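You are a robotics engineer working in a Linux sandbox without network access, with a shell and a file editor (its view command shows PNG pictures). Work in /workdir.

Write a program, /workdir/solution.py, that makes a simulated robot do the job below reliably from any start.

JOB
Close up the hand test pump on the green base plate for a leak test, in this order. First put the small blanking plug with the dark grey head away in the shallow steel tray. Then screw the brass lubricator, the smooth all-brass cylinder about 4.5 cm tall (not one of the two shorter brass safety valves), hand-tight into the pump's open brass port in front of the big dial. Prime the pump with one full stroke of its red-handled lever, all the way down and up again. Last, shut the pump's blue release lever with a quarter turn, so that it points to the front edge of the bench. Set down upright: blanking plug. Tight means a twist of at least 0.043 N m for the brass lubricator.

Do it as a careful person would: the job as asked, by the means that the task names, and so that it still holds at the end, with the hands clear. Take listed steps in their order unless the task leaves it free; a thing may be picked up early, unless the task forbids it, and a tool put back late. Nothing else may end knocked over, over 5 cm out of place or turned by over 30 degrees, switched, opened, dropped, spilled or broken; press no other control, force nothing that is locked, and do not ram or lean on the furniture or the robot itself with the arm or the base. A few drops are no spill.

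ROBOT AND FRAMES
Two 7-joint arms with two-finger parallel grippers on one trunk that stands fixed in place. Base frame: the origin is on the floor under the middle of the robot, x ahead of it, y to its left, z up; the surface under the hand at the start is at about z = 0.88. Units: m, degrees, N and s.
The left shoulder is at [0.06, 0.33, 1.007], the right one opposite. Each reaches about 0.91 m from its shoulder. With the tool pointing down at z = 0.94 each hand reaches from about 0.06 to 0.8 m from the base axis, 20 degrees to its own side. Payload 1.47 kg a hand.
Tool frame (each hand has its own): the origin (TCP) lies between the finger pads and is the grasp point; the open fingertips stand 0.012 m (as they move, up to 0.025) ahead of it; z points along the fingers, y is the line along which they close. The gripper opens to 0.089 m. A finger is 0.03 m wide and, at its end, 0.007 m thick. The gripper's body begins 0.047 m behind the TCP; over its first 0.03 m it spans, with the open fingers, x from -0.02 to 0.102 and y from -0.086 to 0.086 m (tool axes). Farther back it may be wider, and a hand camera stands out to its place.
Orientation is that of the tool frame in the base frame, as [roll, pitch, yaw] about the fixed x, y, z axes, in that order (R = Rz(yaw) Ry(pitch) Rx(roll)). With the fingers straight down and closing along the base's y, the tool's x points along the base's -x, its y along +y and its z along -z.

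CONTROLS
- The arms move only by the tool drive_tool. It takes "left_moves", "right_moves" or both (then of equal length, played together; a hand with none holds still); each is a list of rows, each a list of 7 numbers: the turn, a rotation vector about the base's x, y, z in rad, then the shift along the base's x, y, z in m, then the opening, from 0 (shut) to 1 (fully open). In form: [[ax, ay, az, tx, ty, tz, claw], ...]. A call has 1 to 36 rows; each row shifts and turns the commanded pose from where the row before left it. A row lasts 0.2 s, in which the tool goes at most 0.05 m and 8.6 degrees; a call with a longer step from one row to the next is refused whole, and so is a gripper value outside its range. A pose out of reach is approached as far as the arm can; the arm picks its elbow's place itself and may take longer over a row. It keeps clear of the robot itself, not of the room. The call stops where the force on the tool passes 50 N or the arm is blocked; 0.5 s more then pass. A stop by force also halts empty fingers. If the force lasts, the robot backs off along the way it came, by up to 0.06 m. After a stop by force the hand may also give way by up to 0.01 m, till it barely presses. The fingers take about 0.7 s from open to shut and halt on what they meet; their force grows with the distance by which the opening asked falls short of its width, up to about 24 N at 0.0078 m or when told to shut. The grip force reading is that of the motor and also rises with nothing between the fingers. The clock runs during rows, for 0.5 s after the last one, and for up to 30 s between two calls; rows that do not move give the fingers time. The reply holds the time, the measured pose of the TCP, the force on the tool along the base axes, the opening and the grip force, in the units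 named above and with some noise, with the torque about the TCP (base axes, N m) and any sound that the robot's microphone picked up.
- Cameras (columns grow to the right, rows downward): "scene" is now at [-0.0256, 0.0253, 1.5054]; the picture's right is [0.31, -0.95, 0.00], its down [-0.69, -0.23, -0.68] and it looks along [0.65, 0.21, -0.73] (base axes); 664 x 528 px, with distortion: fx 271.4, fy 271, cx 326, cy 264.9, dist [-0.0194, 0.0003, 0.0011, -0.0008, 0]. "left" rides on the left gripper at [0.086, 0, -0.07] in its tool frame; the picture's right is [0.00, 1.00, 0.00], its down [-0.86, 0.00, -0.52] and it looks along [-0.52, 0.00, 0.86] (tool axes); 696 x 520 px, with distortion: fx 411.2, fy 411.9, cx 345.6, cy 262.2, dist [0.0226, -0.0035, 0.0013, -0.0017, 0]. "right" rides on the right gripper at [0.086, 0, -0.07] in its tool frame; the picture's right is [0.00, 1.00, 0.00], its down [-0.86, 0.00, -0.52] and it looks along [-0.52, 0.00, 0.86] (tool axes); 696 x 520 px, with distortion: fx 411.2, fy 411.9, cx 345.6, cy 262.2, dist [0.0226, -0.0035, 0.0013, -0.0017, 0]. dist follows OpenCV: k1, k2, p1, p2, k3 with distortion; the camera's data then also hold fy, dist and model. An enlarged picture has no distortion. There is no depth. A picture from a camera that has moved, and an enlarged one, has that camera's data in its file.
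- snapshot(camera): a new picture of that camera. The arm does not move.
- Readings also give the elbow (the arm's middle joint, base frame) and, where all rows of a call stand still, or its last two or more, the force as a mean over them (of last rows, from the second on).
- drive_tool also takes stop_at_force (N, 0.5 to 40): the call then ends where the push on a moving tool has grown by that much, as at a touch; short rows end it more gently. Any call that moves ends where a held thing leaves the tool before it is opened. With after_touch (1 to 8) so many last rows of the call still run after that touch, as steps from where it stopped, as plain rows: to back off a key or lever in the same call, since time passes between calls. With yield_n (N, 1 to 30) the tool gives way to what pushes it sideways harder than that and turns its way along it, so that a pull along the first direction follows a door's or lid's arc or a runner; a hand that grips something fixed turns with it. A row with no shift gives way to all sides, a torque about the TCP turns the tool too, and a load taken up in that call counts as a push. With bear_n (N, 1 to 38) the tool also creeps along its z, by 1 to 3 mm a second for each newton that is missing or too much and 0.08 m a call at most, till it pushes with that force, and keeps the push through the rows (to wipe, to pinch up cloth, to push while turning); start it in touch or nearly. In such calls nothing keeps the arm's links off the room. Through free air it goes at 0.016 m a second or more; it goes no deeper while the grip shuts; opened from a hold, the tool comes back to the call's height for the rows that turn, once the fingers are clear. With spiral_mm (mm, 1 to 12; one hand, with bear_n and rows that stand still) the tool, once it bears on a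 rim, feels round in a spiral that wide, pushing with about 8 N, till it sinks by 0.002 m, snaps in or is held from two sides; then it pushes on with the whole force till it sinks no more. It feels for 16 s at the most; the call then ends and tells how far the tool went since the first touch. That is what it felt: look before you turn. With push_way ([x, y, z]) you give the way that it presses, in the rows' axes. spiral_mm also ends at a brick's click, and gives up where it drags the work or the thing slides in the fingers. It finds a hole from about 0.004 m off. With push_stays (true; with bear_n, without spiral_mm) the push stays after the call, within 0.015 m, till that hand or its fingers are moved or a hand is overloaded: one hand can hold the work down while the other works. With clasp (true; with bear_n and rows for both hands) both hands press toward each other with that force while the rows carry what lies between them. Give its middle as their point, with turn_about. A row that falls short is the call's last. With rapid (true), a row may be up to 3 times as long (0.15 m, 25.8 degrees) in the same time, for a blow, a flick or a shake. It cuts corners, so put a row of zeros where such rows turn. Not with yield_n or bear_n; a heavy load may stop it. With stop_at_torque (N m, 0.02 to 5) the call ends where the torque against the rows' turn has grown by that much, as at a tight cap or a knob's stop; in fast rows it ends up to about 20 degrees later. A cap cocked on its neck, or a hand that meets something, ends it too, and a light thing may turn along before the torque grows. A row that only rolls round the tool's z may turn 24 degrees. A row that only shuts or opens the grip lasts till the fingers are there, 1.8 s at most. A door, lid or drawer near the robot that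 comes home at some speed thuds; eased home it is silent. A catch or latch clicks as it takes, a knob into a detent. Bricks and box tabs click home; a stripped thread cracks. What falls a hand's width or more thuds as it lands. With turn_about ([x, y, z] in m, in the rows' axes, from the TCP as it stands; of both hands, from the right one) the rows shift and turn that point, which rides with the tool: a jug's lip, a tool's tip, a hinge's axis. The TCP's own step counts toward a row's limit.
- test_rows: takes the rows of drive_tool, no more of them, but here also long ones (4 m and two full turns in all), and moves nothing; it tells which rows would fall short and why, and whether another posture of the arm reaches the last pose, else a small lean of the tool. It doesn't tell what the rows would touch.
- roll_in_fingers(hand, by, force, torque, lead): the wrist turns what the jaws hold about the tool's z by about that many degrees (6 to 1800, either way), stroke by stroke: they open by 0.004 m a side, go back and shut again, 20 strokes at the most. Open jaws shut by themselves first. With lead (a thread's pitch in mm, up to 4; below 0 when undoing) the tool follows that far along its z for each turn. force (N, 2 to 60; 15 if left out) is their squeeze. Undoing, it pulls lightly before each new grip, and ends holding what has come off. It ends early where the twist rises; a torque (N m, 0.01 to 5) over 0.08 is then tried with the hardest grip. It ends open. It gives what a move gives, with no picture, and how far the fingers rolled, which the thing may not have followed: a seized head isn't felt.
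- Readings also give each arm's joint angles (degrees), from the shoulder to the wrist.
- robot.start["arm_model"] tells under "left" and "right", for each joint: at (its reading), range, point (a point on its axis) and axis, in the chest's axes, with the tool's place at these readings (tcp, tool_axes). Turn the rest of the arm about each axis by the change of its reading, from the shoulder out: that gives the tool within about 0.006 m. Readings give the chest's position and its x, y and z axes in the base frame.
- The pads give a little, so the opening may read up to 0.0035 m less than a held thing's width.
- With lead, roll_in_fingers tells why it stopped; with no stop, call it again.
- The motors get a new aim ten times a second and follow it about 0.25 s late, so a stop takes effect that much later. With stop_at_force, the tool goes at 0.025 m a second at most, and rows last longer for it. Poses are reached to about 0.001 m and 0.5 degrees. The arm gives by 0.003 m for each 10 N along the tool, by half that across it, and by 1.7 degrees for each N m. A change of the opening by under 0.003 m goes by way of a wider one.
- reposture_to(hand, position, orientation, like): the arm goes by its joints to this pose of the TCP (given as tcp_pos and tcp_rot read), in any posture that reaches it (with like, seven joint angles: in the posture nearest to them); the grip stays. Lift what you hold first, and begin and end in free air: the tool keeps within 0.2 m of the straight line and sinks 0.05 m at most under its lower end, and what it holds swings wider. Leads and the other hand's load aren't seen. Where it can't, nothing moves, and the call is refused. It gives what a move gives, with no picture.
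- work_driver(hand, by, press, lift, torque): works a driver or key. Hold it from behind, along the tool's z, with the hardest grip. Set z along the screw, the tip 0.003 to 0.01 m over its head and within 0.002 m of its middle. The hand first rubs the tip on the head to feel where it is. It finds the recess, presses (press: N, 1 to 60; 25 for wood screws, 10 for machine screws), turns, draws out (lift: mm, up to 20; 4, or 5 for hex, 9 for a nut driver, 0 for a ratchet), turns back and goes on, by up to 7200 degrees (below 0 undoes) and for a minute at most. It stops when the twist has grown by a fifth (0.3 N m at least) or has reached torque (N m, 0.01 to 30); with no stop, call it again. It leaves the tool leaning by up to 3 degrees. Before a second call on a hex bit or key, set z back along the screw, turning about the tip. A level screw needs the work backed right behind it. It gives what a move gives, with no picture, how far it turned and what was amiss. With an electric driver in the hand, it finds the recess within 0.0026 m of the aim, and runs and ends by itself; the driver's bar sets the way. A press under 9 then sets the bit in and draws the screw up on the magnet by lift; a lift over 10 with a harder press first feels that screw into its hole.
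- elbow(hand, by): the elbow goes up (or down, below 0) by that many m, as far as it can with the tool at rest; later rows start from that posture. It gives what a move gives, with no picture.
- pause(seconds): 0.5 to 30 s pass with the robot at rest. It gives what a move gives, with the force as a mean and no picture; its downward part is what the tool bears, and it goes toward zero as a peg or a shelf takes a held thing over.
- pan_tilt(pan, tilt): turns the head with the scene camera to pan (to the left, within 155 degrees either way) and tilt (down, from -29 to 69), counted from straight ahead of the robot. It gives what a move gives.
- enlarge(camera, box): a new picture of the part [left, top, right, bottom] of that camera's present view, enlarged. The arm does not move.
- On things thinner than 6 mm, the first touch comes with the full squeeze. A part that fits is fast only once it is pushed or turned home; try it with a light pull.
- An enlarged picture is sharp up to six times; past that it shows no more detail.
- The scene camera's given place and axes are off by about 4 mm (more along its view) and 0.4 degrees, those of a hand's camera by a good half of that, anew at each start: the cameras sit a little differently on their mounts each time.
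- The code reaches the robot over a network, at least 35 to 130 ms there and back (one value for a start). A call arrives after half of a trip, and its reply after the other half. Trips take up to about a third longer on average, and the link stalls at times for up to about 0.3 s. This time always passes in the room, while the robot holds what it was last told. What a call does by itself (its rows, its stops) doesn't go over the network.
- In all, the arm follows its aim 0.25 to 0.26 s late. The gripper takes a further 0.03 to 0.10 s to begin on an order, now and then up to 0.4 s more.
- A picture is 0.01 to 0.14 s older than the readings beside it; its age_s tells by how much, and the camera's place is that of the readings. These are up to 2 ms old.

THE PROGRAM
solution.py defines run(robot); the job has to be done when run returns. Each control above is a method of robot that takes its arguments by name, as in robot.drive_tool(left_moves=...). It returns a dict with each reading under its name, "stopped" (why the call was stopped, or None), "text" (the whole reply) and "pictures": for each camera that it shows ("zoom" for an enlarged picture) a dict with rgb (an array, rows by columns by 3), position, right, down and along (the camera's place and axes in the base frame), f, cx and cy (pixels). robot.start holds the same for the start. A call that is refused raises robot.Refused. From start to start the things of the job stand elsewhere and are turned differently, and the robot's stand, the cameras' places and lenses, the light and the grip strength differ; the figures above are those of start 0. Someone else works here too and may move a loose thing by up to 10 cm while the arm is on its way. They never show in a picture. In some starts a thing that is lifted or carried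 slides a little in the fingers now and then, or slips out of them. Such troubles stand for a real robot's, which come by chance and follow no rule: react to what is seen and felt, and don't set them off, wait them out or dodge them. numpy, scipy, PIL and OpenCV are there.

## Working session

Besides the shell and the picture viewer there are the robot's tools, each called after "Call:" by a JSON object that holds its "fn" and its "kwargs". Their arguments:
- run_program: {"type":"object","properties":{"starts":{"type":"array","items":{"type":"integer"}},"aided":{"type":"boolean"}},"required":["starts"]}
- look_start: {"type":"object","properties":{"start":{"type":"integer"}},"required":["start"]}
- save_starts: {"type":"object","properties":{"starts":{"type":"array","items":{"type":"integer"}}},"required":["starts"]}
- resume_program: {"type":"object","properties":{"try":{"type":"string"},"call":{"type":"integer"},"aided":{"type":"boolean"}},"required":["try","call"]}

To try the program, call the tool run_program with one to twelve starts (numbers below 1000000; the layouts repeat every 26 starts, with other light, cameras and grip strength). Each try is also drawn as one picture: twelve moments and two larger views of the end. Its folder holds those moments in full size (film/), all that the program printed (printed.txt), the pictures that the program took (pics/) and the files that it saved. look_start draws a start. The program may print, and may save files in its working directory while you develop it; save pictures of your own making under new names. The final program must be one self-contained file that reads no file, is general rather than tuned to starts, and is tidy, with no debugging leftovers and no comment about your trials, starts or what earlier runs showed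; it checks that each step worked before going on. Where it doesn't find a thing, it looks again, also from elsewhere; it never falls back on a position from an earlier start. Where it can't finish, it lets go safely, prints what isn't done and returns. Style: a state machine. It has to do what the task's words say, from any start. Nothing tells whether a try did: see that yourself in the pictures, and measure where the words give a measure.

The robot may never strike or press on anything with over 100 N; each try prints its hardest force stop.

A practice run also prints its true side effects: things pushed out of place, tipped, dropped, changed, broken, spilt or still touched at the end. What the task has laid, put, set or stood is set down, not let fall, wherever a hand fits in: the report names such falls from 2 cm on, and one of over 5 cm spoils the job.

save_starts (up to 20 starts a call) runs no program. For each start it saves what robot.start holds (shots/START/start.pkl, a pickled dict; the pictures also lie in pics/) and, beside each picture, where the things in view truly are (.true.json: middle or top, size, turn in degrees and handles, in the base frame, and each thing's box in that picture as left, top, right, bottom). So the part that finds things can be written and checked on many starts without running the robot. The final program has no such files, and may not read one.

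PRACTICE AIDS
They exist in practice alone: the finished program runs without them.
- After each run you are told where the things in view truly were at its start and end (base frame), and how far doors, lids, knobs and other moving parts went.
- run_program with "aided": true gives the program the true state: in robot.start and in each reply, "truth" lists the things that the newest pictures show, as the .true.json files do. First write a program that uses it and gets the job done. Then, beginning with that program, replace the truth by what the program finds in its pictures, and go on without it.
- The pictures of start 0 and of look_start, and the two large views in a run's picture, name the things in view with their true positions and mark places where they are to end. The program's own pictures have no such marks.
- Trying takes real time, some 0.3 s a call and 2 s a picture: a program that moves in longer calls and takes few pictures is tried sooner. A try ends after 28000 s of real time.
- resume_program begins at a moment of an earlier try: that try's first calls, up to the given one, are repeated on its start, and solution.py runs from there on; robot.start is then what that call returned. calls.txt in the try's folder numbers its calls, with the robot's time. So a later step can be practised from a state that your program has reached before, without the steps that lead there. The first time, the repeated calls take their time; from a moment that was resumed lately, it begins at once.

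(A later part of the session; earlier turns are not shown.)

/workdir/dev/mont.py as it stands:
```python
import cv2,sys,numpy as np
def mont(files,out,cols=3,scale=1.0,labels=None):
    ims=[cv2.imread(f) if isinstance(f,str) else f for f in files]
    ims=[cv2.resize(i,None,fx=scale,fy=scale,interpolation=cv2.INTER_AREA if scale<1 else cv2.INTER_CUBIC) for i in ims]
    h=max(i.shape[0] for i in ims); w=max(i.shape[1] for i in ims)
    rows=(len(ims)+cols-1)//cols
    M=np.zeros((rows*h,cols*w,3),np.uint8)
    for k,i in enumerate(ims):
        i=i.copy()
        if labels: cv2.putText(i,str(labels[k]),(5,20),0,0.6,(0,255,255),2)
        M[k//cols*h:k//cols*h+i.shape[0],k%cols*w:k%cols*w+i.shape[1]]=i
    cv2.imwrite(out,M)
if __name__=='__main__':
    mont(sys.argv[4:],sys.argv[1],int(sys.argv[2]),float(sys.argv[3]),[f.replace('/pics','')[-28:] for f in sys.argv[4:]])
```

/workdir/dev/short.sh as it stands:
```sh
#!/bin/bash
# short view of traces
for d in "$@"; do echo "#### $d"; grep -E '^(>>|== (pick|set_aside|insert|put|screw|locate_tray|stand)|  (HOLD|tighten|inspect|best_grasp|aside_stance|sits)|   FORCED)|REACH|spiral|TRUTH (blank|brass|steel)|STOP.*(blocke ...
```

Call:
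{"fn": "run_program", "kwargs": {"starts": [0,2,4,5,7,8], "aided": true}}

```text
start 0: the program ran to its end; ended at 339 s after 135 calls; force stops 0; side effects: blank plug tipped; blank plug was dropped, not set down; blanking plug was let fall 5 cm into its place; picture: runs/013_start0/film.png
truly, at the start (base frame, m): blanking plug middle [0.328, 0.107, 0.895], turned -176.0 degrees; steel parts tray top [0.576, 0.212, 0.883], turned -91.0 degrees; test port middle [0.595, 0.065, 0.898], turned -90.0 degrees; pump lever middle [0.584, -0.03, 1.033], turned to -0.0 degrees (shut 0.0, open 30.0); release lever middle [0.585, -0.131, 0.929], turned to 90.0 degrees (shut 0.0, open 90.0); rubber stamp middle [0.411, -0.15, 0.919], turned -80.0 degrees; brass lubricator middle [0.441, 0.1, 0.902], turned -90.0 degrees; pen middle [0.341, -0.03, 0.885], turned -85.0 degrees; index card middle [0.426, -0.015, 0.88], turned -87.0 degrees; polishing mop middle [0.48, -0.39, 0.985], turned to 0.0 degrees (shut 0.0, open 360.0); steel parts tray middle [0.576, 0.212, 0.891], turned -1.0 degrees
truly, at the end (base frame, m): blanking plug middle [0.561, 0.18, 0.895], turned 116.0 degrees; steel parts tray top [0.577, 0.211, 0.883], turned -91.0 degrees; test port middle [0.595, 0.065, 0.898], turned -90.0 degrees; pump lever middle [0.584, -0.03, 1.033], turned to -0.0 degrees (shut 0.0, open 30.0); release lever middle [0.585, -0.131, 0.929], turned to 90.0 degrees (shut 0.0, open 90.0); polishing mop middle [0.48, -0.39, 0.985], turned to 0.0 degrees (shut 0.0, open 360.0); polisher switch middle [0.412, -0.383, 0.908], turned to 0.0 degrees (shut 0.0, open 50.0); ink pad middle [0.29, -0.425, 0.888], turned -90.0 degrees; rubber stamp middle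 [0.411, -0.15, 0.919], turned -80.0 degrees; union nut on the bent pipe middle [0.525, 0.486, 0.885], turned -90.0 degrees; pressure gauge middle [0.552, 0.533, 0.89], turned -89.0 degrees
truly, parts that move: pump lever turns from 0 (shut) to 30 (open) degrees: -0 at the start, -0 to -0 on the way, -0 at the end; release lever turns from 0 (shut) to 90 (open) degrees: 90 at the start, 90 to 90 on the way, 90 at the end; polishing mop turns from 0 (shut) to 360 (open) degrees: 0 at the start, 0 to 0 on the way, 0 at the end; polisher switch turns from 0 (shut) to 50 (open) degrees: 0 at the start, 0 to 0 on the way, 0 at the end; valve lever turns from 0 (shut) to 60 (open) degrees: -0 at the start, -0 to -0 on the way, -0 at the end; gauge needle turns from 0 (shut) to 272 (open) degrees: -0 at the start, -0 to -0 on the way, -0 at the end; pump ram slides from -1 (shut) to 20 (open) mm: 0 at the start, 0 to 0 on the way, 0 at the end
Setback: the blanking plug slipped out of the fingers.
Setback: the blanking plug was not where the fingers expected it.
Setback: the blanking plug was not where the fingers expected it.
Setback: the blanking plug was not where the fingers expected it.
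Setback: the blanking plug was not where the fingers expected it.
Setback: the blanking plug was not where the fingers expected it.
Setback: the blanking plug was not where the fingers expected it.
Setback: the blanking plug was not where the fingers expected it.
Setback: the blanking plug was not where the fingers expected it.
Setback: the blanking plug was not where the fingers expected it.
Setback: the blanking plug was not where the fingers expected it.
Setback: the blanking plug was not where the fingers expected it.
Setback: the blanking plug was not where the fingers expected it.
Setback: the blanking plug was not where the fingers expected it.
Stopping: the blanking plug lies where the hand cannot take it.
Not done: blanking plug stood in the tray.
Not done: lubricator screwed in hand-tight.
Not done: pump primed with one full stroke.
Not done: release lever shut.
Not done: blanking plug seen in the tray at the end.
calls 135 t 339.4

start 2: the program ran to its end; ended at 663 s after 339 calls; force stops 0; side effects: blank plug tipped; blanking plug was let fall 3 cm into its place; picture: runs/013_start2/film.png
truly, at the start (base frame, m): blanking plug middle [0.242, 0.4, 0.895], turned 144.0 degrees; steel parts tray top [0.584, 0.233, 0.883], turned 44.0 degrees; test port middle [0.595, 0.015, 0.898], turned -90.0 degrees; pump lever middle [0.584, -0.08, 1.033], turned to -0.0 degrees (shut 0.0, open 30.0); release lever middle [0.585, -0.181, 0.929], turned to 90.0 degrees (shut 0.0, open 90.0); rubber stamp middle [0.37, -0.111, 0.919], turned -80.0 degrees; pen middle [0.3, 0.009, 0.885], turned -85.0 degrees; index card middle [0.385, 0.024, 0.88], turned -87.0 degrees; brass lubricator middle [0.4, 0.139, 0.902], turned -90.0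 degrees
truly, at the end (base frame, m): blanking plug middle [0.285, 0.519, 0.891], turned -113.0 degrees; steel parts tray top [0.584, 0.233, 0.883], turned 44.0 degrees; test port middle [0.595, 0.015, 0.898], turned -90.0 degrees; pump lever middle [0.584, -0.08, 1.033], turned to -0.0 degrees (shut 0.0, open 30.0); release lever middle [0.585, -0.181, 0.929], turned to 90.0 degrees (shut 0.0, open 90.0); polishing mop middle [0.48, -0.44, 0.985], turned to 0.0 degrees (shut 0.0, open 360.0); polisher switch middle [0.412, -0.433, 0.908], turned to 0.0 degrees (shut 0.0, open 50.0); ink pad middle [0.29, -0.475, 0.888], turned -90.0 degrees; union nut on the gauge pipe middle [0.484, 0.494, 0.886], turned -89.0 degrees; rubber stamp middle [0.37, -0.111, 0.919], turned -80.0 degrees; union nut on the bent pipe middle [0.525, 0.436, 0.885], turned -90.0 degrees; pressure gauge middle [0.552, 0.483, 0.89], turned -89.0 degrees; thick copper pipe middle [0.544, 0.505, 0.887], turned -90.0 degrees
truly, parts that move: pump lever turns from 0 (shut) to 30 (open) degrees: -0 at the start, -0 to -0 on the way, -0 at the end; release lever turns from 0 (shut) to 90 (open) degrees: 90 at the start, 90 to 90 on the way, 90 at the end; polishing mop turns from 0 (shut) to 360 (open) degrees: 0 at the start, 0 to 0 on the way, 0 at the end; polisher switch turns from 0 (shut) to 50 (open) degrees: 0 at the start, 0 to 0 on the way, 0 at the end; gauge needle turns from 0 (shut) to 272 (open) degrees: -0 at the start, -0 to -0 on the way, -0 at the end; pump ram slides from -1 (shut) to 20 (open) mm: 0 at the start, 0 to 0 on the way, 0 at the end; valve lever turns from 0 (shut) to 60 (open) degrees: -0 at the start, -0 to -0 on the way, -0 at the end; blowdown spindle turns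 from 0 (shut) to 720 (open) degrees: 0 at the start, 0 to 0 on the way, 0 at the end
Setback: the blanking plug slipped out of the fingers.
Setback: the blanking plug was not where the fingers expected it.
Setback: the blanking plug was not where the fingers expected it.
Setback: the blanking plug was not where the fingers expected it.
Setback: the blanking plug was not where the fingers expected it.
Setback: the blanking plug was not where the fingers expected it.
Setback: the blanking plug was not where the fingers expected it.
Setback: the blanking plug was not where the fingers expected it.
Setback: the blanking plug was not where the fingers expected it.
Setback: the blanking plug was not where the fingers expected it.
Setback: the blanking plug was not where the fingers expected it.
Setback: the blanking plug was not where the fingers expected it.
Setback: the blanking plug was not where the fingers expected it.
Setback: the blanking plug was not where the fingers expected it.
Setback: the blanking plug was not where the fingers expected it.
Setback: the blanking plug was not where the fingers expected it.
Setback: the blanking plug was not where the fingers expected it.
Setback: the blanking plug was not where the fingers expected it.
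Setback: the blanking plug was not where the fingers expected it.
Setback: the blanking plug was not where the fingers expected it.
Setback: the blanking plug was not where the fingers expected it.
Setback: the blanking plug was not where the fingers expected it.
Setback: the blanking plug was not where the fingers expected it.
Setback: the blanking plug was not where the fingers expected it.
Setback: the blanking plug was not where the fingers expected it.
Setback: the blanking plug was not where the fingers expected it.
Setback: the blanking plug was not where the fingers expected it.
Setback: the blanking plug was not where the fingers expected it.
Setback: the blanking plug was not where the fingers expected it.
Setback: the blanking plug was not where the fingers expected it.
Stopping: too many attempts have failed.
Not done: blanking plug stood in the tray.
Not done: lubricator screwed in hand-tight.
Not done: pump primed with one full stroke.
Not done: release lever shut.
Not done: blanking plug seen in the tray at the end.
calls 339 t 662.5

start 4: the program ran to its end; ended at 494 s after 221 calls; force stops 0; side effects: none; picture: runs/013_start4/film.png
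truly, at the start (base frame, m): blanking plug middle [0.371, 0.318, 0.895], turned 62.0 degrees; steel parts tray top [0.672, 0.248, 0.883], turned -21.0 degrees; test port middle [0.595, 0.015, 0.898], turned -90.0 degrees; pump lever middle [0.584, -0.08, 1.033], turned to -0.0 degrees (shut 0.0, open 30.0); release lever middle [0.585, -0.181, 0.929], turned to 90.0 degrees (shut 0.0, open 90.0); brass lubricator middle [0.486, 0.05, 0.902], turned -90.0 degrees; pen middle [0.386, -0.08, 0.885], turned -85.0 degrees; rubber stamp middle [0.456, -0.2, 0.919], turned -80.0 degrees; index card middle [0.471, -0.065, 0.88], turned -87.0 degrees
truly, at the end (base frame, m): blanking plug middle [0.673, 0.246, 0.899], turned 101.0 degrees; steel parts tray top [0.673, 0.248, 0.883], turned -21.0 degrees; test port middle [0.595, 0.015, 0.898], turned -90.0 degrees; pump lever middle [0.584, -0.08, 1.033], turned to -0.0 degrees (shut 0.0, open 30.0); release lever middle [0.585, -0.181, 0.929], turned to 90.0 degrees (shut 0.0, open 90.0); polishing mop middle [0.48, -0.44, 0.985], turned to 0.0 degrees (shut 0.0, open 360.0); polisher switch middle [0.412, -0.433, 0.908], turned to 0.0 degrees (shut 0.0, open 50.0); ink pad middle [0.29, -0.475, 0.888], turned -90.0 degrees; rubber stamp middle [0.456, -0.2, 0.919], turned -80.0 degrees; union nut on the bent pipe middle [0.525, 0.436, 0.885], turned -90.0 degrees; pressure gauge middle [0.552, 0.483, 0.89], turned -89.0 degrees; thick copper pipe middle [0.544, 0.505, 0.887], turned -90.0 degrees
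truly, parts that move: pump lever turns from 0 (shut) to 30 (open) degrees: -0 at the start, -0 to -0 on the way, -0 at the end; release lever turns from 0 (shut) to 90 (open) degrees: 90 at the start, 90 to 90 on the way, 90 at the end; polishing mop turns from 0 (shut) to 360 (open) degrees: 0 at the start, 0 to 0 on the way, 0 at the end; polisher switch turns from 0 (shut) to 50 (open) degrees: 0 at the start, 0 to 0 on the way, 0 at the end; valve lever turns from 0 (shut) to 60 (open) degrees: -0 at the start, -0 to -0 on the way, -0 at the end; gauge needle turns from 0 (shut) to 272 (open) degrees: -0 at the start, -0 to -0 on the way, -0 at the end; pump ram slides from -1 (shut) to 20 (open) mm: 0 at the start, 0 to 0 on the way, 0 at the end; blowdown spindle turns from 0 (shut) to 720 (open) degrees: 0 at the start, 0 to 0 on the way, 0 at the end
Setback: the blanking plug slipped out of the fingers.
Setback: the blanking plug slipped out of the fingers.
Setback: the blanking plug slipped out of the fingers.
Done: blanking plug stood in the tray.
Setback: the lubricator slipped out of the fingers.
Setback: the left hand did not get to its place.
Setback: the left hand did not get to its place.
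Setback: the lubricator slipped out of the fingers.
Setback: the lubricator slipped out of the fingers.
Setback: the lubricator slipped out of the fingers.
Done: lubricator screwed in hand-tight.
calls 221 t 493.8

start 5: the program ran to its end; ended at 330 s after 160 calls; force stops 0; side effects: none; picture: runs/013_start5/film.png
truly, at the start (base frame, m): blanking plug middle [0.407, 0.501, 0.895], turned -39.0 degrees; steel parts tray top [0.699, 0.253, 0.883], turned -118.0 degrees; test port middle [0.595, 0.065, 0.898], turned -90.0 degrees; pump lever middle [0.584, -0.03, 1.033], turned to -0.0 degrees (shut 0.0, open 30.0); release lever middle [0.585, -0.131, 0.929], turned to 90.0 degrees (shut 0.0, open 90.0); brass lubricator middle [0.4, 0.228, 0.902], turned -90.0 degrees; rubber stamp middle [0.37, -0.022, 0.919], turned -80.0 degrees; pen middle [0.3, 0.098, 0.885], turned -85.0 degrees; index card middle [0.385, 0.113, 0.88], turned -87.0 degrees; polishing mop middle [0.48, -0.39, 0.985], turned to 0.0 degrees (shut 0.0, open 360.0)
truly, at the end (base frame, m): blanking plug middle [0.696, 0.251, 0.899], turned 173.0 degrees; steel parts tray top [0.699, 0.252, 0.883], turned -117.0 degrees; test port middle [0.595, 0.065, 0.898], turned -90.0 degrees; pump lever middle [0.584, -0.03, 1.033], turned to -0.0 degrees (shut 0.0, open 30.0); release lever middle [0.585, -0.131, 0.929], turned to 90.0 degrees (shut 0.0, open 90.0); polishing mop middle [0.48, -0.39, 0.985], turned to 0.0 degrees (shut 0.0, open 360.0); polisher switch middle [0.412, -0.383, 0.908], turned to 0.0 degrees (shut 0.0, open 50.0); ink pad middle [0.29, -0.425, 0.888], turned -90.0 degrees; union nut on the gauge pipe middle [0.484, 0.544, 0.886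], turned -89.0 degrees; union nut on the bent pipe middle [0.525, 0.486, 0.885], turned -90.0 degrees; pressure gauge middle [0.552, 0.533, 0.89], turned -89.0 degrees
truly, parts that move: pump lever turns from 0 (shut) to 30 (open) degrees: -0 at the start, -0 to -0 on the way, -0 at the end; release lever turns from 0 (shut) to 90 (open) degrees: 90 at the start, 90 to 90 on the way, 90 at the end; polishing mop turns from 0 (shut) to 360 (open) degrees: 0 at the start, 0 to 0 on the way, 0 at the end; polisher switch turns from 0 (shut) to 50 (open) degrees: 0 at the start, 0 to 0 on the way, 0 at the end; valve lever turns from 0 (shut) to 60 (open) degrees: -0 at the start, -0 to -0 on the way, -0 at the end; gauge needle turns from 0 (shut) to 272 (open) degrees: -0 at the start, -0 to -0 on the way, -0 at the end; pump ram slides from -1 (shut) to 20 (open) mm: 0 at the start, 0 to 0 on the way, 0 at the end; blowdown spindle turns from 0 (shut) to 720 (open) degrees: 0 at the start, 0 to 0 on the way, 0 at the end
Setback: the blanking plug slipped out of the fingers.
Setback: the blanking plug was not where the fingers expected it.
Setback: the blanking plug was not where the fingers expected it.
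Done: blanking plug stood in the tray.
Setback: the lubricator slipped out of the fingers.
Done: lubricator screwed in hand-tight.
calls 160 t 330.1

start 7: the program ran to its end; ended at 68 s after 35 calls; force stops 0; side effects: blank plug tipped; picture: runs/013_start7/film.png
truly, at the start (base frame, m): blanking plug middle [0.244, 0.133, 0.895], turned 59.0 degrees; steel parts tray top [0.606, 0.111, 0.883], turned -82.0 degrees; test port middle [0.595, -0.035, 0.898], turned -90.0 degrees; pump lever middle [0.584, -0.13, 1.033], turned to -0.0 degrees (shut 0.0, open 30.0); release lever middle [0.585, -0.231, 0.929], turned to 90.0 degrees (shut 0.0, open 90.0); rubber stamp middle [0.418, -0.25, 0.919], turned -80.0 degrees; brass lubricator middle [0.448, 0.0, 0.902], turned -90.0 degrees; pen middle [0.348, -0.13, 0.885], turned -85.0 degrees; index card middle [0.433, -0.115, 0.88], turned -87.0 degrees; polishing mop middle [0.48, -0.49, 0.985], turned to 0.0 degrees (shut 0.0, open 360.0)
truly, at the end (base frame, m): blanking plug middle [0.512, 0.079, 0.891], turned 84.0 degrees; steel parts tray top [0.606, 0.111, 0.883], turned -82.0 degrees; test port middle [0.595, -0.035, 0.898], turned -90.0 degrees; pump lever middle [0.584, -0.13, 1.033], turned to -0.0 degrees (shut 0.0, open 30.0); release lever middle [0.585, -0.231, 0.929], turned to 90.0 degrees (shut 0.0, open 90.0); polishing mop middle [0.48, -0.49, 0.985], turned to 0.0 degrees (shut 0.0, open 360.0); rubber stamp middle [0.418, -0.25, 0.919], turned -80.0 degrees; polisher switch middle [0.412, -0.483, 0.908], turned to 0.0 degrees (shut 0.0, open 50.0); ink pad middle [0.29, -0.525, 0.888], turned -90.0 degrees; pen middle [0.348, -0.13, 0.885], turned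 -85.0 degrees; union nut on the bent pipe middle [0.525, 0.386, 0.885], turned -90.0 degrees; pressure gauge middle [0.552, 0.433, 0.89], turned -89.0 degrees; thick copper pipe middle [0.544, 0.455, 0.887], turned -90.0 degrees; index card middle [0.433, -0.115, 0.88], turned -87.0 degrees
truly, parts that move: pump lever turns from 0 (shut) to 30 (open) degrees: -0 at the start, -0 to -0 on the way, -0 at the end; release lever turns from 0 (shut) to 90 (open) degrees: 90 at the start, 90 to 90 on the way, 90 at the end; polishing mop turns from 0 (shut) to 360 (open) degrees: 0 at the start, 0 to 0 on the way, 0 at the end; polisher switch turns from 0 (shut) to 50 (open) degrees: 0 at the start, 0 to 0 on the way, 0 at the end; valve lever turns from 0 (shut) to 60 (open) degrees: -0 at the start, -0 to -0 on the way, -0 at the end; gauge needle turns from 0 (shut) to 272 (open) degrees: -0 at the start, -0 to -0 on the way, -0 at the end; pump ram slides from -1 (shut) to 20 (open) mm: 0 at the start, 0 to 0 on the way, 0 at the end
Setback: the blanking plug slipped out of the fingers.
Stopping: the blanking plug lies where the hand cannot take it.
Not done: blanking plug stood in the tray.
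Not done: lubricator screwed in hand-tight.
Not done: pump primed with one full stroke.
Not done: release lever shut.
Not done: blanking plug seen in the tray at the end.
calls 35 t 68.2

start 8: the program ran to its end; ended at 286 s after 143 calls; force stops 0; side effects: blanking plug was let fall 4 cm into its place; picture: runs/013_start8/film.png
truly, at the start (base frame, m): blanking plug middle [0.316, 0.197, 0.895], turned -179.0 degrees; steel parts tray top [0.491, 0.156, 0.883], turned -150.0 degrees; test port middle [0.595, -0.035, 0.898], turned -90.0 degrees; pump lever middle [0.584, -0.13, 1.033], turned to -0.0 degrees (shut 0.0, open 30.0); release lever middle [0.585, -0.231, 0.929], turned to 90.0 degrees (shut 0.0, open 90.0); brass lubricator middle [0.482, 0.0, 0.902], turned -90.0 degrees; steel parts tray middle [0.491, 0.156, 0.891], turned -60.0 degrees; pen middle [0.382, -0.13, 0.885], turned -85.0 degrees
truly, at the end (base frame, m): blanking plug middle [0.487, 0.154, 0.899], turned 67.0 degrees; steel parts tray top [0.491, 0.155, 0.883], turned -150.0 degrees; test port middle [0.595, -0.035, 0.898], turned -90.0 degrees; pump lever middle [0.584, -0.13, 1.033], turned to -0.0 degrees (shut 0.0, open 30.0); release lever middle [0.585, -0.231, 0.929], turned to 90.0 degrees (shut 0.0, open 90.0); polishing mop middle [0.48, -0.49, 0.985], turned to 0.0 degrees (shut 0.0, open 360.0); rubber stamp middle [0.452, -0.25, 0.919], turned -80.0 degrees; polisher switch middle [0.412, -0.483, 0.908], turned to 0.0 degrees (shut 0.0, open 50.0); ink pad middle [0.29, -0.525, 0.888], turned -90.0 degrees; pen middle [0.382, -0.13, 0.885], turned -85.0 degrees; pressure gauge middle [0.552, 0.433, 0.89], turned -89.0 degrees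; thick copper pipe middle [0.544, 0.455, 0.887], turned -90.0 degrees
truly, parts that move: pump lever turns from 0 (shut) to 30 (open) degrees: -0 at the start, -0 to -0 on the way, -0 at the end; release lever turns from 0 (shut) to 90 (open) degrees: 90 at the start, 90 to 90 on the way, 90 at the end; polishing mop turns from 0 (shut) to 360 (open) degrees: 0 at the start, 0 to 0 on the way, 0 at the end; polisher switch turns from 0 (shut) to 50 (open) degrees: 0 at the start, 0 to 0 on the way, 0 at the end; gauge needle turns from 0 (shut) to 272 (open) degrees: -0 at the start, -0 to -0 on the way, -0 at the end; pump ram slides from -1 (shut) to 20 (open) mm: 0 at the start, 0 to 0 on the way, 0 at the end; valve lever turns from 0 (shut) to 60 (open) degrees: -0 at the start, -0 to -0 on the way, -0 at the end
Setback: the blanking plug was not where the fingers expected it.
Setback: the blanking plug slipped out of the fingers.
Done: blanking plug stood in the tray.
Setback: the lubricator slipped out of the fingers.
Done: lubricator screwed in hand-tight.
calls 143 t 285.8
```

```bash
cd /workdir; dev/short.sh runs/013_start2 | head -50; grep -n -A22 'FORCED' runs/013_start2/trace.txt | tail -1; awk '/== pick/{c++} c==3' runs/013_start2/trace.txt | cut -c1-250 | head -30
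```

```text
#### runs/013_start2
TRUTH plug ([0.242, 0.4, 0.895], 0
TRUTH lub ([0.4, 0.139, 0.902], 0
TRUTH steel parts tray ([0.584, 0.233, 0.891], 0
== locate_tray  call 14 t 29
inspect -> Pose([0.2418, 0.3999, 0.88] t0 h0 s0.75)
== pick  call 18 t 36
best_grasp -> Grasp(St([0.2418, 0.3999, 0.92] y66 p0.0) w0.022)
== put_in_tray  call 27 t 50
TRUTH plug ([0.279, 0.507, 0.891], 90
>> Setback: the plug slipped out of the fingers.
TRUTH plug ([0.285, 0.519, 0.891], 90
inspect -> Pose([0.5334, 0.4616, 0.889] t8 h-137 s0.56)
== pick  call 33 t 62
best_grasp -> Grasp(St([0.5309, 0.4592, 0.9288] y61 p0.0) w0.022)
>> Setback: the plug was not where the fingers expected it.
inspect -> Pose([0.5319, 0.4588, 0.8923] t0 h0 s0.58)
== pick  call 43 t 75
best_grasp -> Grasp(St([0.5319, 0.4588, 0.9323] y105 p0.0) w0.022)
>> Setback: the plug was not where the fingers expected it.
inspect -> Pose([0.5319, 0.459, 0.8919] t0 h0 s0.58)
== pick  call 53 t 91
best_grasp -> Grasp(St([0.5319, 0.459, 0.9319] y155 p0.0) w0.022)
>> Setback: the plug was not where the fingers expected it.
inspect -> Pose([0.5319, 0.4585, 0.8929] t0 h0 s0.59)
== pick  call 63 t 109
best_grasp -> Grasp(St([0.5319, 0.4585, 0.9329] y205 p0.0) w0.022)
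>> Setback: the plug was not where the fingers expected it.
inspect -> Pose([0.5261, 0.4565, 0.8973] t8 h-26 s0.61)
== pick  call 74 t 130
best_grasp -> Grasp(St([0.5294, 0.4549, 0.937] y60 p0.0) w0.022)
>> Setback: the plug was not where the fingers expected it.
inspect -> Pose([0.5295, 0.4624, 0.8928] t10 h-77 s0.64)
== pick  call 83 t 143
best_grasp -> Grasp(St([0.5305, 0.4582, 0.9325] y256 p0.0) w0.022)
>> Setback: the plug was not where the fingers expected it.
inspect -> Pose([0.5312, 0.4587, 0.8929] t0 h0 s0.58)
== pick  call 94 t 167
best_grasp -> Grasp(St([0.5312, 0.4587, 0.9329] y315 p0.0) w0.022)
>> Setback: the plug was not where the fingers expected it.
inspect -> Pose([0.5315, 0.4586, 0.8931] t0 h0 s0.58)
== pick  call 105 t 195
best_grasp -> Grasp(St([0.5331, 0.4527, 0.9318] y105 p-24.0) w0.022)
>> Setback: the plug was not where the fingers expected it.
inspect -> Pose([0.5319, 0.4587, 0.8927] t0 h0 s0.58)
== pick  call 115 t 210
best_grasp -> Grasp(St([0.5327, 0.4618, 0.9324] y255 p-12.0) w0.022)
>> Setback: the plug was not where the fingers expected it.
inspect -> Pose([0.528, 0.4612, 0.894] t10 h-59 s0.65)
== pick  call 126 t 235
== pick  call 43 t 75
  best_grasp -> Grasp(St([0.5319, 0.4588, 0.9323] y105 p0.0) w0.022)
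      #44 l n1  p[0.5278, 0.4537, 0.9891] r[180.0, 0.2, -119.5] g0.0386 F[0.2, 0.5, 0.2] J[25, 2, -40, 111, 2, 67, -135] el1.30   
      #45 l n8  p[0.5322, 0.4593, 0.9823] r[-179.9, -0.2, -74.8] g0.0386 F[-1.0, 0.2, 0.0] J[24, 4, -40, 111, 3, 66, -92] el1.30   
      #46 l n13 {'stop_at_force': 4} p[0.531, 0.4586, 0.9327] r[-179.9, -0.2, -74.9] g0.0386 F[0.3, -0.1, -0.2] J[23, 7, -40, 116, 5, 58, -94] el1.29   
      #47 l n1  p[0.5313, 0.4589, 0.9332] r[-179.9, -0.2, -74.9] g0.0386 F[0.8, 0.3, 0.2] J[23, 7, -40, 116, 5, 58, -94] el1.29   
      #48 l n1  p[0.5312, 0.4589, 0.932] r[-179.9, -0.2, -74.9] g0.0386 F[0.5, 0.6, 0.9] J[23, 7, -40, 116, 6, 58, -94] el1.29   
    #49 enlarge {'camera': 'left', 'box': [223, 238, 482, 431]}
  refine -> Pose([0.5289, 0.4624, 0.8879] t15 h-70 s0.25)
>> Setback: the blanking plug was not where the fingers expected it.
      #50 l n5  p[0.5309, 0.4584, 0.9823] r[-179.8, -0.2, -74.9] g0.0386 F[-0.2, -0.1, -0.7] J[23, 4, -39, 111, 3, 66, -92] el1.30   
== find_part  call 50 t 88
      #51 l n8  p[0.529, 0.4524, 0.9922] r[179.9, -0.1, -119.8] g0.0386 F[0.3, 0.1, 0.0] J[21, 3, -36, 110, 2, 68, -136] el1.29   
      #52 l n1  p[0.5289, 0.4523, 0.9921] r[179.9, -0.1, -119.8] g0.0891 F[0.0, 0.2, 0.8] J[21, 3, -36, 110, 2, 68, -136] el1.29   
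    #53 enlarge {'camera': 'left', 'box': [240, 173, 465, 341]}
  spot -> [Pose([0.5343, 0.4648, 0.88] t0 h0 s0.62), Pose([0.5257, 0.455, 0.891] t90 h54 s0.27), Pose([0.5548, 0.4948, 0.891] t90 h-126 s0.26)]
  refine -> Pose([0.5327, 0.4604, 0.892] t6 h-123 s0.60)
  with_colours -> Pose([0.5327, 0.4604, 0.892] t6 h-123 s0.58)
  inspect -> Pose([0.5319, 0.459, 0.8919] t0 h0 s0.58)
```

```bash
cd /workdir; sed -n '/== put_in_tray/,/== pick/p' runs/013_start2/trace.txt | cut -c1-250 | head -30; cat dev/picof.py | head -20; python3 dev/mont.py view/a.png 3 0.75 $(python3 dev/picof.py runs/013_start2 30 33 53)
```

```text
== put_in_tray  call 27 t 50
      #28 l n20  p[0.3569, 0.3859, 0.9565] r[179.8, 0.5, -124.2] g0.0000 F[0.5, 0.2, 0.3] J[24, -39, -30, 148, -20, 68, -116] el1.27 STOP stopped in row 15 (left hand): the held thing left the tool; the commanded   
    TRUTH blanking plug ([0.279, 0.507, 0.891], 90, None)
>> Setback: the blanking plug slipped out of the fingers.
== find_part  call 28 t 53
      #29 l n5  p[0.3161, 0.3292, 1.0682] r[-180.0, 0.0, -124.2] g0.0000 F[0.0, 0.3, 0.1] J[26, -47, -16, 136, -12, 89, -109] el1.25   
    TRUTH blanking plug ([0.285, 0.519, 0.891], 90, None)
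      #30 l n1  p[0.3162, 0.3292, 1.0684] r[-180.0, 0.0, -124.2] g0.0887 F[0.2, -0.1, 0.5] J[26, -47, -16, 136, -12, 89, -109] el1.24   
    #31 snapshot {'camera': 'left'}
  spot -> [Pose([0.5229, 0.4605, 0.88] t0 h0 s0.48), Pose([0.668, 0.4031, 0.891] t90 h-120 s0.41), Pose([0.2982, 0.5328, 0.891] t90 h-114 s0.38)]
      #32 l n8  p[0.5201, 0.455, 0.9797] r[179.9, 0.2, -119.0] g0.0887 F[0.4, 0.0, 0.0] J[26, 1, -42, 114, 1, 65, -135] el1.30   
    #33 enlarge {'camera': 'left', 'box': [239, 170, 465, 339]}
  spot -> [Pose([0.5345, 0.465, 0.88] t0 h0 s0.60), Pose([0.5494, 0.4974, 0.891] t90 h-114 s0.29), Pose([0.5233, 0.4567, 0.891] t90 h42 s0.27)]
  refine -> Pose([0.5334, 0.4616, 0.889] t8 h-137 s0.58)
  with_colours -> Pose([0.5334, 0.4616, 0.889] t8 h-137 s0.56)
  inspect -> Pose([0.5334, 0.4616, 0.889] t8 h-137 s0.56)
== pick  call 33 t 62
import re,glob,sys
def picmap(run):
    calls=[int(m.group(1)) for m in re.finditer(r'#(\d+) (?:snapshot|enlarge)',open(run+'/trace.txt').read())]
    F=sorted(glob.glob(run+'/pics/*.png'),key=lambda f:int(f.split('/')[-1].split('_')[0]))[3:]
    return dict(zip(calls,F))
if __name__=='__main__':
    M=picmap(sys.argv[1]); print(' '.join(M[int(c)] for c in sys.argv[2:]))Traceback (most recent call last):
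  File "/workdir/dev/picof.py", line 7, in <module>
    M=picmap(sys.argv[1]); print(' '.join(M[int(c)] for c in sys.argv[2:]))
                                 ~~~~~~~~^^^^^^^^^^^^^^^^^^^^^^^^^^^^^^^^^
  File "/workdir/dev/picof.py", line 7, in <genexpr>
    M=picmap(sys.argv[1]); print(' '.join(M[int(c)] for c in sys.argv[2:]))
                                          ~^^^^^^^^
KeyError: 30
Traceback (most recent call last):
  File "/workdir/dev/mont.py", line 14, in <module>
    mont(sys.argv[4:],sys.argv[1],int(sys.argv[2]),float(sys.argv[3]),[f.replace('/pics','')[-28:] for f in sys.argv[4:]])
    ~~~~^^^^^^^^^^^^^^^^^^^^^^^^^^^^^^^^^^^^^^^^^^^^^^^^^^^^^^^^^^^^^^^^^^^^^^^^^^^^^^^^^^^^^^^^^^^^^^^^^^^^^^^^^^^^^^^^^^
  File "/workdir/dev/mont.py", line 5, in mont
    h=max(i.shape[0] for i in ims); w=max(i.shape[1] for i in ims)
ValueError: max() iterable argument is empty
```

```bash
cd /workdir; python3 dev/mont.py view/a.png 3 0.75 $(python3 dev/picof.py runs/013_start2 31 33 53)
```

```text
(no output)
```

View /workdir/view/a.png

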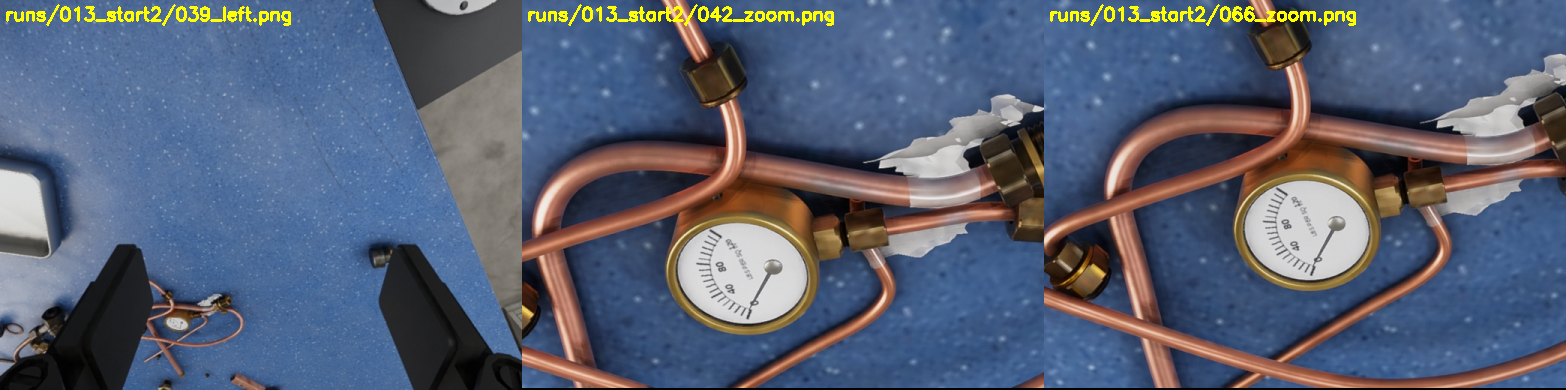

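```bash
cd /workdir; dev/short.sh runs/013_start0 | sed -n '5,40p'; dev/short.sh runs/013_start7 | tail -n +6;  dev/short.sh runs/013_start5 | tail -n +6
```

```text
== locate_tray  call 14 t 27
inspect -> Pose([0.328, 0.1066, 0.88] t0 h0 s0.81)
== pick  call 18 t 33
best_grasp -> Grasp(St([0.328, 0.1066, 0.92] y5 p0.0) w0.022)
== put_in_tray  call 24 t 43
TRUTH plug ([0.518, 0.196, 0.937], 0
FORCED DROP at 28/35 [0.518 0.196 0.961]
TRUTH plug ([0.56, 0.181, 0.895], 90
>> Setback: the plug slipped out of the fingers.
inspect -> Pose([0.5464, 0.1743, 0.8934] t88 h27 s0.74)
== pick  call 31 t 61
best_grasp -> Grasp(St([0.5567, 0.1884, 0.9119] y117 p0.0) w0.031)
>> Setback: the plug was not where the fingers expected it.
inspect -> Pose([0.547, 0.174, 0.8935] t88 h27 s0.74)
== pick  call 38 t 77
best_grasp -> Grasp(St([0.5572, 0.1881, 0.9119] y297 p0.0) w0.031)
>> Setback: the plug was not where the fingers expected it.
inspect -> Pose([0.5469, 0.1739, 0.8935] t89 h27 s0.74)
== pick  call 47 t 104
best_grasp -> Grasp(St([0.5571, 0.188, 0.9119] y117 p0.0) w0.031)
>> Setback: the plug was not where the fingers expected it.
inspect -> Pose([0.5473, 0.1739, 0.8935] t88 h27 s0.74)
== pick  call 54 t 120
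best_grasp -> Grasp(St([0.5612, 0.1809, 0.9119] y117 p0.0) w0.031)
>> Setback: the plug was not where the fingers expected it.
inspect -> Pose([0.5473, 0.174, 0.8934] t88 h27 s0.74)
== pick  call 61 t 136
best_grasp -> Grasp(St([0.5611, 0.181, 0.9119] y297 p0.0) w0.031)
>> Setback: the plug was not where the fingers expected it.
inspect -> Pose([0.5472, 0.174, 0.8934] t88 h27 s0.75)
== pick  call 70 t 163
best_grasp -> Grasp(St([0.5574, 0.1881, 0.9119] y297 p0.0) w0.031)
>> Setback: the plug was not where the fingers expected it.
inspect -> Pose([0.5476, 0.1739, 0.8934] t88 h27 s0.75)
== pick  call 79 t 190
best_grasp -> Grasp(St([0.5614, 0.1809, 0.9119] y117 p0.0) w0.031)
inspect -> Pose([0.2443, 0.1327, 0.88] t0 h0 s0.83)
== pick  call 19 t 35
best_grasp -> Grasp(St([0.2443, 0.1327, 0.92] y-2 p0.0) w0.022)
== put_in_tray  call 28 t 48
TRUTH plug ([0.512, 0.079, 0.891], 90
>> Setback: the plug slipped out of the fingers.
inspect -> Pose([0.4965, 0.0802, 0.8902] t88 h-5 s0.69)
== pick  call 34 t 62
best_grasp -> None
>> Stopping: the plug lies where the hand cannot take it.
== stand_down  call 34 t 62
>> Not done: plug stood in the tray.
>> Not done: lubricator screwed in hand-tight.
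>> Not done: pump primed with one full stroke.
>> Not done: release lever shut.
>> Not done: plug seen in the tray at the end.
inspect -> Pose([0.4071, 0.5008, 0.88] t0 h0 s0.76)
== pick  call 18 t 34
best_grasp -> Grasp(St([0.4071, 0.5008, 0.92] y71 p0.0) w0.022)
== put_in_tray  call 24 t 45
TRUTH plug ([0.624, 0.359, 0.935], 0
FORCED DROP at 26/37 [0.623 0.359 0.96 ]
TRUTH plug ([0.725, 0.398, 0.891], 90
>> Setback: the plug slipped out of the fingers.
inspect -> Pose([0.7185, 0.4124, 0.8911] t90 h-67 s0.66)
== pick  call 31 t 63
best_grasp -> Grasp(St([0.7281, 0.3893, 0.908] y-67 p0.0) w0.022)
>> Setback: the plug was not where the fingers expected it.
inspect -> Pose([0.719, 0.4122, 0.891] t90 h-66 s0.67)
== pick  call 38 t 87
best_grasp -> Grasp(St([0.7291, 0.3893, 0.908] y114 p0.0) w0.022)
>> Setback: the plug was not where the fingers expected it.
inspect -> Pose([0.7186, 0.4121, 0.891] t90 h-66 s0.65)
== pick  call 46 t 102
best_grasp -> Grasp(St([0.7249, 0.398, 0.908] y24 p0.0) w0.031)
== set_aside  call 53 t 114
aside_stance -> St([0.3996, 0.4104, 0.9075] y58 p0.0)
TRUTH plug ([0.399, 0.412, 0.924], 90
HOLD blank slid [-0.2, 0.3, 2.7] lean -4.4->0.0 s0.00 tilt 90.2 | truth err [0.4, -0.0, -0.2] tilt 90
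aside_stance -> St([0.3998, 0.4101, 0.9102] y58 p0.0)
TRUTH plug ([0.4, 0.411, 0.927], 90
TRUTH plug ([0.4, 0.412, 0.899], 90
TRUTH plug ([0.4, 0.412, 0.891], 90
inspect -> Pose([0.3865, 0.4195, 0.8913] t91 h-31 s0.67)
== pick  call 65 t 141
best_grasp -> Grasp(St([0.4133, 0.4033, 0.9123] y149 p-35.0) w0.022)
== set_aside  call 72 t 155
aside_stance -> St([0.4109, 0.4284, 0.9102] y58 p55.7)
TRUTH plug ([0.399, 0.412, 0.93], 1
HOLD blank slid [2.0, 0.3, -0.4] lean 55.7->55.1 s0.00 tilt 1.5 | truth err [-0.0, -1.0, 3.0] tilt 1
aside_stance -> St([0.4114, 0.429, 0.9087] y58 p55.1)
TRUTH plug ([0.399, 0.413, 0.901], 0
TRUTH plug ([0.399, 0.412, 0.896], 0
inspect -> Pose([0.3991, 0.4113, 0.88] t0 h0 s0.80)
== pick  call 84 t 183
best_grasp -> Grasp(St([0.3991, 0.4113, 0.92] y58 p0.0) w0.022)
== put_in_tray  call 92 t 194
TRUTH plug ([0.697, 0.252, 0.937], 0
HOLD blank slid [0.1, -0.1, -0.1] lean 0.2->0.8 s0.00 tilt 0.5 | truth err [0.3, 0.1, 0.9] tilt 0
TRUTH plug ([0.696, 0.252, 0.933], 1
TRUTH plug ([0.696, 0.252, 0.905], 1
TRUTH plug ([0.696, 0.251, 0.9], 1
== locate_tray  call 100 t 215
inspect -> Pose([0.6965, 0.2516, 0.883] t0 h0 s0.82)
>> Done: plug stood in the tray.
inspect -> Pose([0.4005, 0.2278, 0.88] t0 h0 s0.72)
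== pick  call 109 t 227
best_grasp -> Grasp(St([0.4005, 0.2278, 0.922] y28 p0.0) w0.024)
== insert  call 116 t 239
TRUTH lub ([0.437, 0.154, 0.892], 90
>> Setback: the lubricator slipped out of the fingers.
inspect -> Pose([0.4525, 0.1692, 0.8923] t90 h-135 s0.68)
== pick  call 122 t 250
best_grasp -> Grasp(St([0.4276, 0.1447, 0.9122] y45 p-35.0) w0.024)
== set_aside  call 130 t 264
aside_stance -> St([0.3222, 0.2915, 0.9145] y33 p55.7)
TRUTH lub ([0.305, 0.28, 0.938], 1
HOLD lubri slid [0.8, -0.1, 1.0] lean 55.7->55.0 s0.00 tilt 0.6 | truth err [-0.7, -0.5, 0.6] tilt 1
aside_stance -> St([0.3231, 0.2922, 0.9147] y33 p55.0)
TRUTH lub ([0.307, 0.28, 0.909], 1
TRUTH lub ([0.306, 0.28, 0.903], 1
inspect -> Pose([0.3069, 0.28, 0.88] t0 h0 s0.73)
== pick  call 142 t 291
best_grasp -> Grasp(St([0.3069, 0.28, 0.922] y34 p0.0) w0.024)
== insert  call 148 t 301
TRUTH lub ([0.594, 0.064, 0.941], 0
HOLD lubri slid [-0.1, -0.8, 0.7] lean 0.0->0.2 s0.00 tilt 0.5 | truth err [1.1, -0.4, -0.5] tilt 0
TRUTH lub ([0.595, 0.065, 0.936], 0
TRUTH lub ([0.594, 0.065, 0.938], 0
TRUTH lub ([0.594, 0.065, 0.93], 0
#154 l n3 {'bear_n': 5, 'spiral_mm': 6, 'push_way': [0, 0, -1]} p[0.5957, 0.0647, 0.9454] r[179.8, -0.3, -174.8] g0.0237 F[1.0, -0.9, 0.4] J[41, 27, -
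TRUTH lub ([0.595, 0.065, 0.925], 0
== screw (quick) call 155
sits_in_port -> True
>> Done: lubricator screwed in hand-tight.
== stand_down  call 159 t 326
```

```bash
cd /workdir; grep -A12 -m2 '== pick  call 31' runs/013_start0/trace.txt | cut -c1-220 | head -12; echo; sed -n '/== pick  call 31/,/== find_part/p;/== pick  call 38/,/== find_part/p' runs/013_start5/trace.txt | cut -c1-220; sed -n '/== put_in_tray/,/== pick/p' runs/013_start7/trace.txt | cut -c1-220; python3 dev/mont.py view/a.png 3 0.75 $(python3 dev/picof.py runs/013_start0 31) $(python3 dev/picof.py runs/013_start5 31) $(python3 dev/picof.py runs/013_start7 34)
```

```text
== pick  call 31 t 61
  best_grasp -> Grasp(St([0.5567, 0.1884, 0.9119] y117 p0.0) w0.031)
      #32 l n1  p[0.5565, 0.1784, 0.9753] r[-179.9, 0.0, -151.3] g0.0471 F[0.1, 1.3, -0.4] J[37, 10, -22, 105, 4, 66, -137] el1.29   
      #33 l n15  p[0.5565, 0.1876, 0.9615] r[-179.8, 0.0, -63.2] g0.0471 F[0.2, 0.5, 0.6] J[45, 10, -31, 107, 6, 64, -51] el1.29   
      #34 l n13 {'stop_at_force': 4} p[0.5566, 0.1884, 0.9252] r[180.0, 0.1, -63.2] g0.0471 F[0.2, 0.4, 0.3] J[44, 13, -30, 110, 7, 59, -52] el1.28 STOP stopped in row 11 (left hand): the force on the tool changed by as 
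>> Setback: the blanking plug was not where the fingers expected it.
      #35 l n5  p[0.5565, 0.1886, 0.9759] r[-179.9, 0.1, -63.2] g0.0471 F[-0.2, -0.3, -0.6] J[44, 10, -30, 105, 5, 66, -51] el1.29   
== find_part  call 35 t 73
      #36 l n14  p[0.5536, 0.1778, 0.9788] r[-179.9, 0.0, -151.4] g0.0471 F[-0.7, -0.7, -0.3] J[36, 9, -20, 105, 3, 67, -137] el1.29   
      #37 l n1  p[0.5535, 0.1778, 0.979] r[180.0, 0.0, -151.5] g0.0889 F[0.4, 0.7, 0.8] J[36, 9, -20, 105, 3, 67, -137] el1.29   
    #38 enlarge {'camera': 'left', 'box': [237, 171, 463, 340]}
  spot -> [Pose([0.5483, 0.1756, 0.891] t90 h24 s0.64), Pose([0.5624, 0.1819, 0.88] t0 h0 s0.44), Pose([0.5491, 0.1721, 0.911] t180 h-180 s0.41)]

== pick  call 31 t 63
  best_grasp -> Grasp(St([0.7281, 0.3893, 0.908] y-67 p0.0) w0.022)
      #32 l n1  p[0.7101, 0.3795, 0.9811] r[-179.9, 0.2, -130.1] g0.0376 F[0.0, -1.3, -0.5] J[21, 48, -50, 58, 34, 87, -149] el1.18   
      #33 l n36  p[0.7276, 0.39, 0.9584] r[180.0, 0.0, 112.8] g0.0376 F[-0.7, -0.4, 0.4] J[22, 63, -74, 50, 60, 96, 88] el1.13   
      #34 l n13 {'stop_at_force': 4} p[0.7283, 0.3899, 0.9222] r[179.9, -0.1, 112.8] g0.0376 F[0.8, 0.0, 0.4] J[25, 64, -73, 56, 60, 92, 86] el1.12 STOP stopped in row 11 (left hand): the force on the tool changed by as 
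>> Setback: the blanking plug was not where the fingers expected it.
      #35 l n5  p[0.7273, 0.39, 0.9727] r[179.9, 0.0, 112.8] g0.0376 F[-0.5, 0.0, -0.6] J[21, 62, -72, 47, 58, 98, 89] el1.13   
== find_part  call 35 t 78
== pick  call 38 t 87
  best_grasp -> Grasp(St([0.7291, 0.3893, 0.908] y114 p0.0) w0.022)
      #39 l n1  p[0.7177, 0.3938, 0.9773] r[-179.9, 0.0, -129.1] g0.0379 F[-0.4, -0.1, -0.2] J[18, 50, -50, 54, 36, 89, -149] el1.17   
      #40 l n12  p[0.7271, 0.3905, 0.9587] r[-179.9, 0.1, -66.2] g0.0379 F[0.6, 0.3, 0.5] J[19, 55, -56, 51, 42, 90, -87] el1.15   
      #41 l n1  p[0.7283, 0.3897, 0.9583] r[-179.9, 0.2, -66.2] g0.0379 F[-0.3, 0.1, 0.5] J[19, 55, -55, 51, 42, 90, -87] el1.15   
      #42 l n13 {'stop_at_force': 4} p[0.7286, 0.3897, 0.9223] r[-179.9, 0.2, -66.2] g0.0379 F[-0.6, -0.6, 0.8] J[22, 57, -56, 57, 44, 85, -89] el1.15 STOP stopped in row 12 (left hand): the force on the tool changed by 
>> Setback: the blanking plug was not where the fingers expected it.
      #43 l n5  p[0.728, 0.3908, 0.9719] r[-179.9, 0.1, -66.2] g0.0379 F[0.6, -0.1, -0.5] J[17, 55, -55, 48, 42, 92, -87] el1.15   
== find_part  call 43 t 98
== put_in_tray  call 28 t 48
      #29 l n32  p[0.537, 0.0928, 0.9594] r[-179.8, 0.1, -161.6] g0.0000 F[0.1, 0.1, 0.0] J[34, 12, -8, 103, 2, 64, -136] el1.28 STOP stopped in row 29 (left hand): the held thing left the tool; the commanded   
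    TRUTH blanking plug ([0.512, 0.079, 0.891], 90, None)
>> Setback: the blanking plug slipped out of the fingers.
== find_part  call 29 t 54
      #30 l n5  p[0.4688, 0.0705, 1.0656] r[-179.7, 0.1, -161.6] g0.0000 F[-0.4, 0.4, -0.4] J[37, 1, -4, 100, 0, 79, -129] el1.30   
      #31 l n1  p[0.4689, 0.0706, 1.0654] r[-179.8, 0.0, -161.6] g0.0886 F[0.6, 0.0, -1.8] J[37, 1, -4, 100, 0, 79, -129] el1.30   
    #32 snapshot {'camera': 'left'}
  spot -> [Pose([0.4959, 0.0805, 0.891] t90 h-6 s0.52), Pose([0.5958, -0.0364, 0.911] t180 h-180 s0.51), Pose([0.454, -0.0063, 0.911] t180 h-180 s0.50)]
      #33 l n4  p[0.5018, 0.0783, 0.9729] r[179.9, -0.1, -164.0] g0.0886 F[0.3, 1.1, -0.1] J[34, 7, -5, 107, 1, 66, -135] el1.29   
    #34 enlarge {'camera': 'left', 'box': [232, 182, 460, 352]}
  spot -> [Pose([0.4965, 0.0804, 0.891] t90 h-6 s0.52), Pose([0.4981, 0.0778, 0.911] t180 h-180 s0.38), Pose([0.5403, 0.0633, 0.88] t0 h0 s0.29)]
  refine -> Pose([0.4971, 0.0804, 0.8893] t88 h-5 s0.71)
  with_colours -> Pose([0.4971, 0.0804, 0.8893] t88 h-5 s0.69)
  refine -> Pose([0.5039, 0.0797, 0.8899] t149 h10 s0.47)
  with_colours -> Pose([0.5039, 0.0797, 0.8899] t149 h10 s0.45)
  inspect -> Pose([0.4965, 0.0802, 0.8902] t88 h-5 s0.69)
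== pick  call 34 t 62
```

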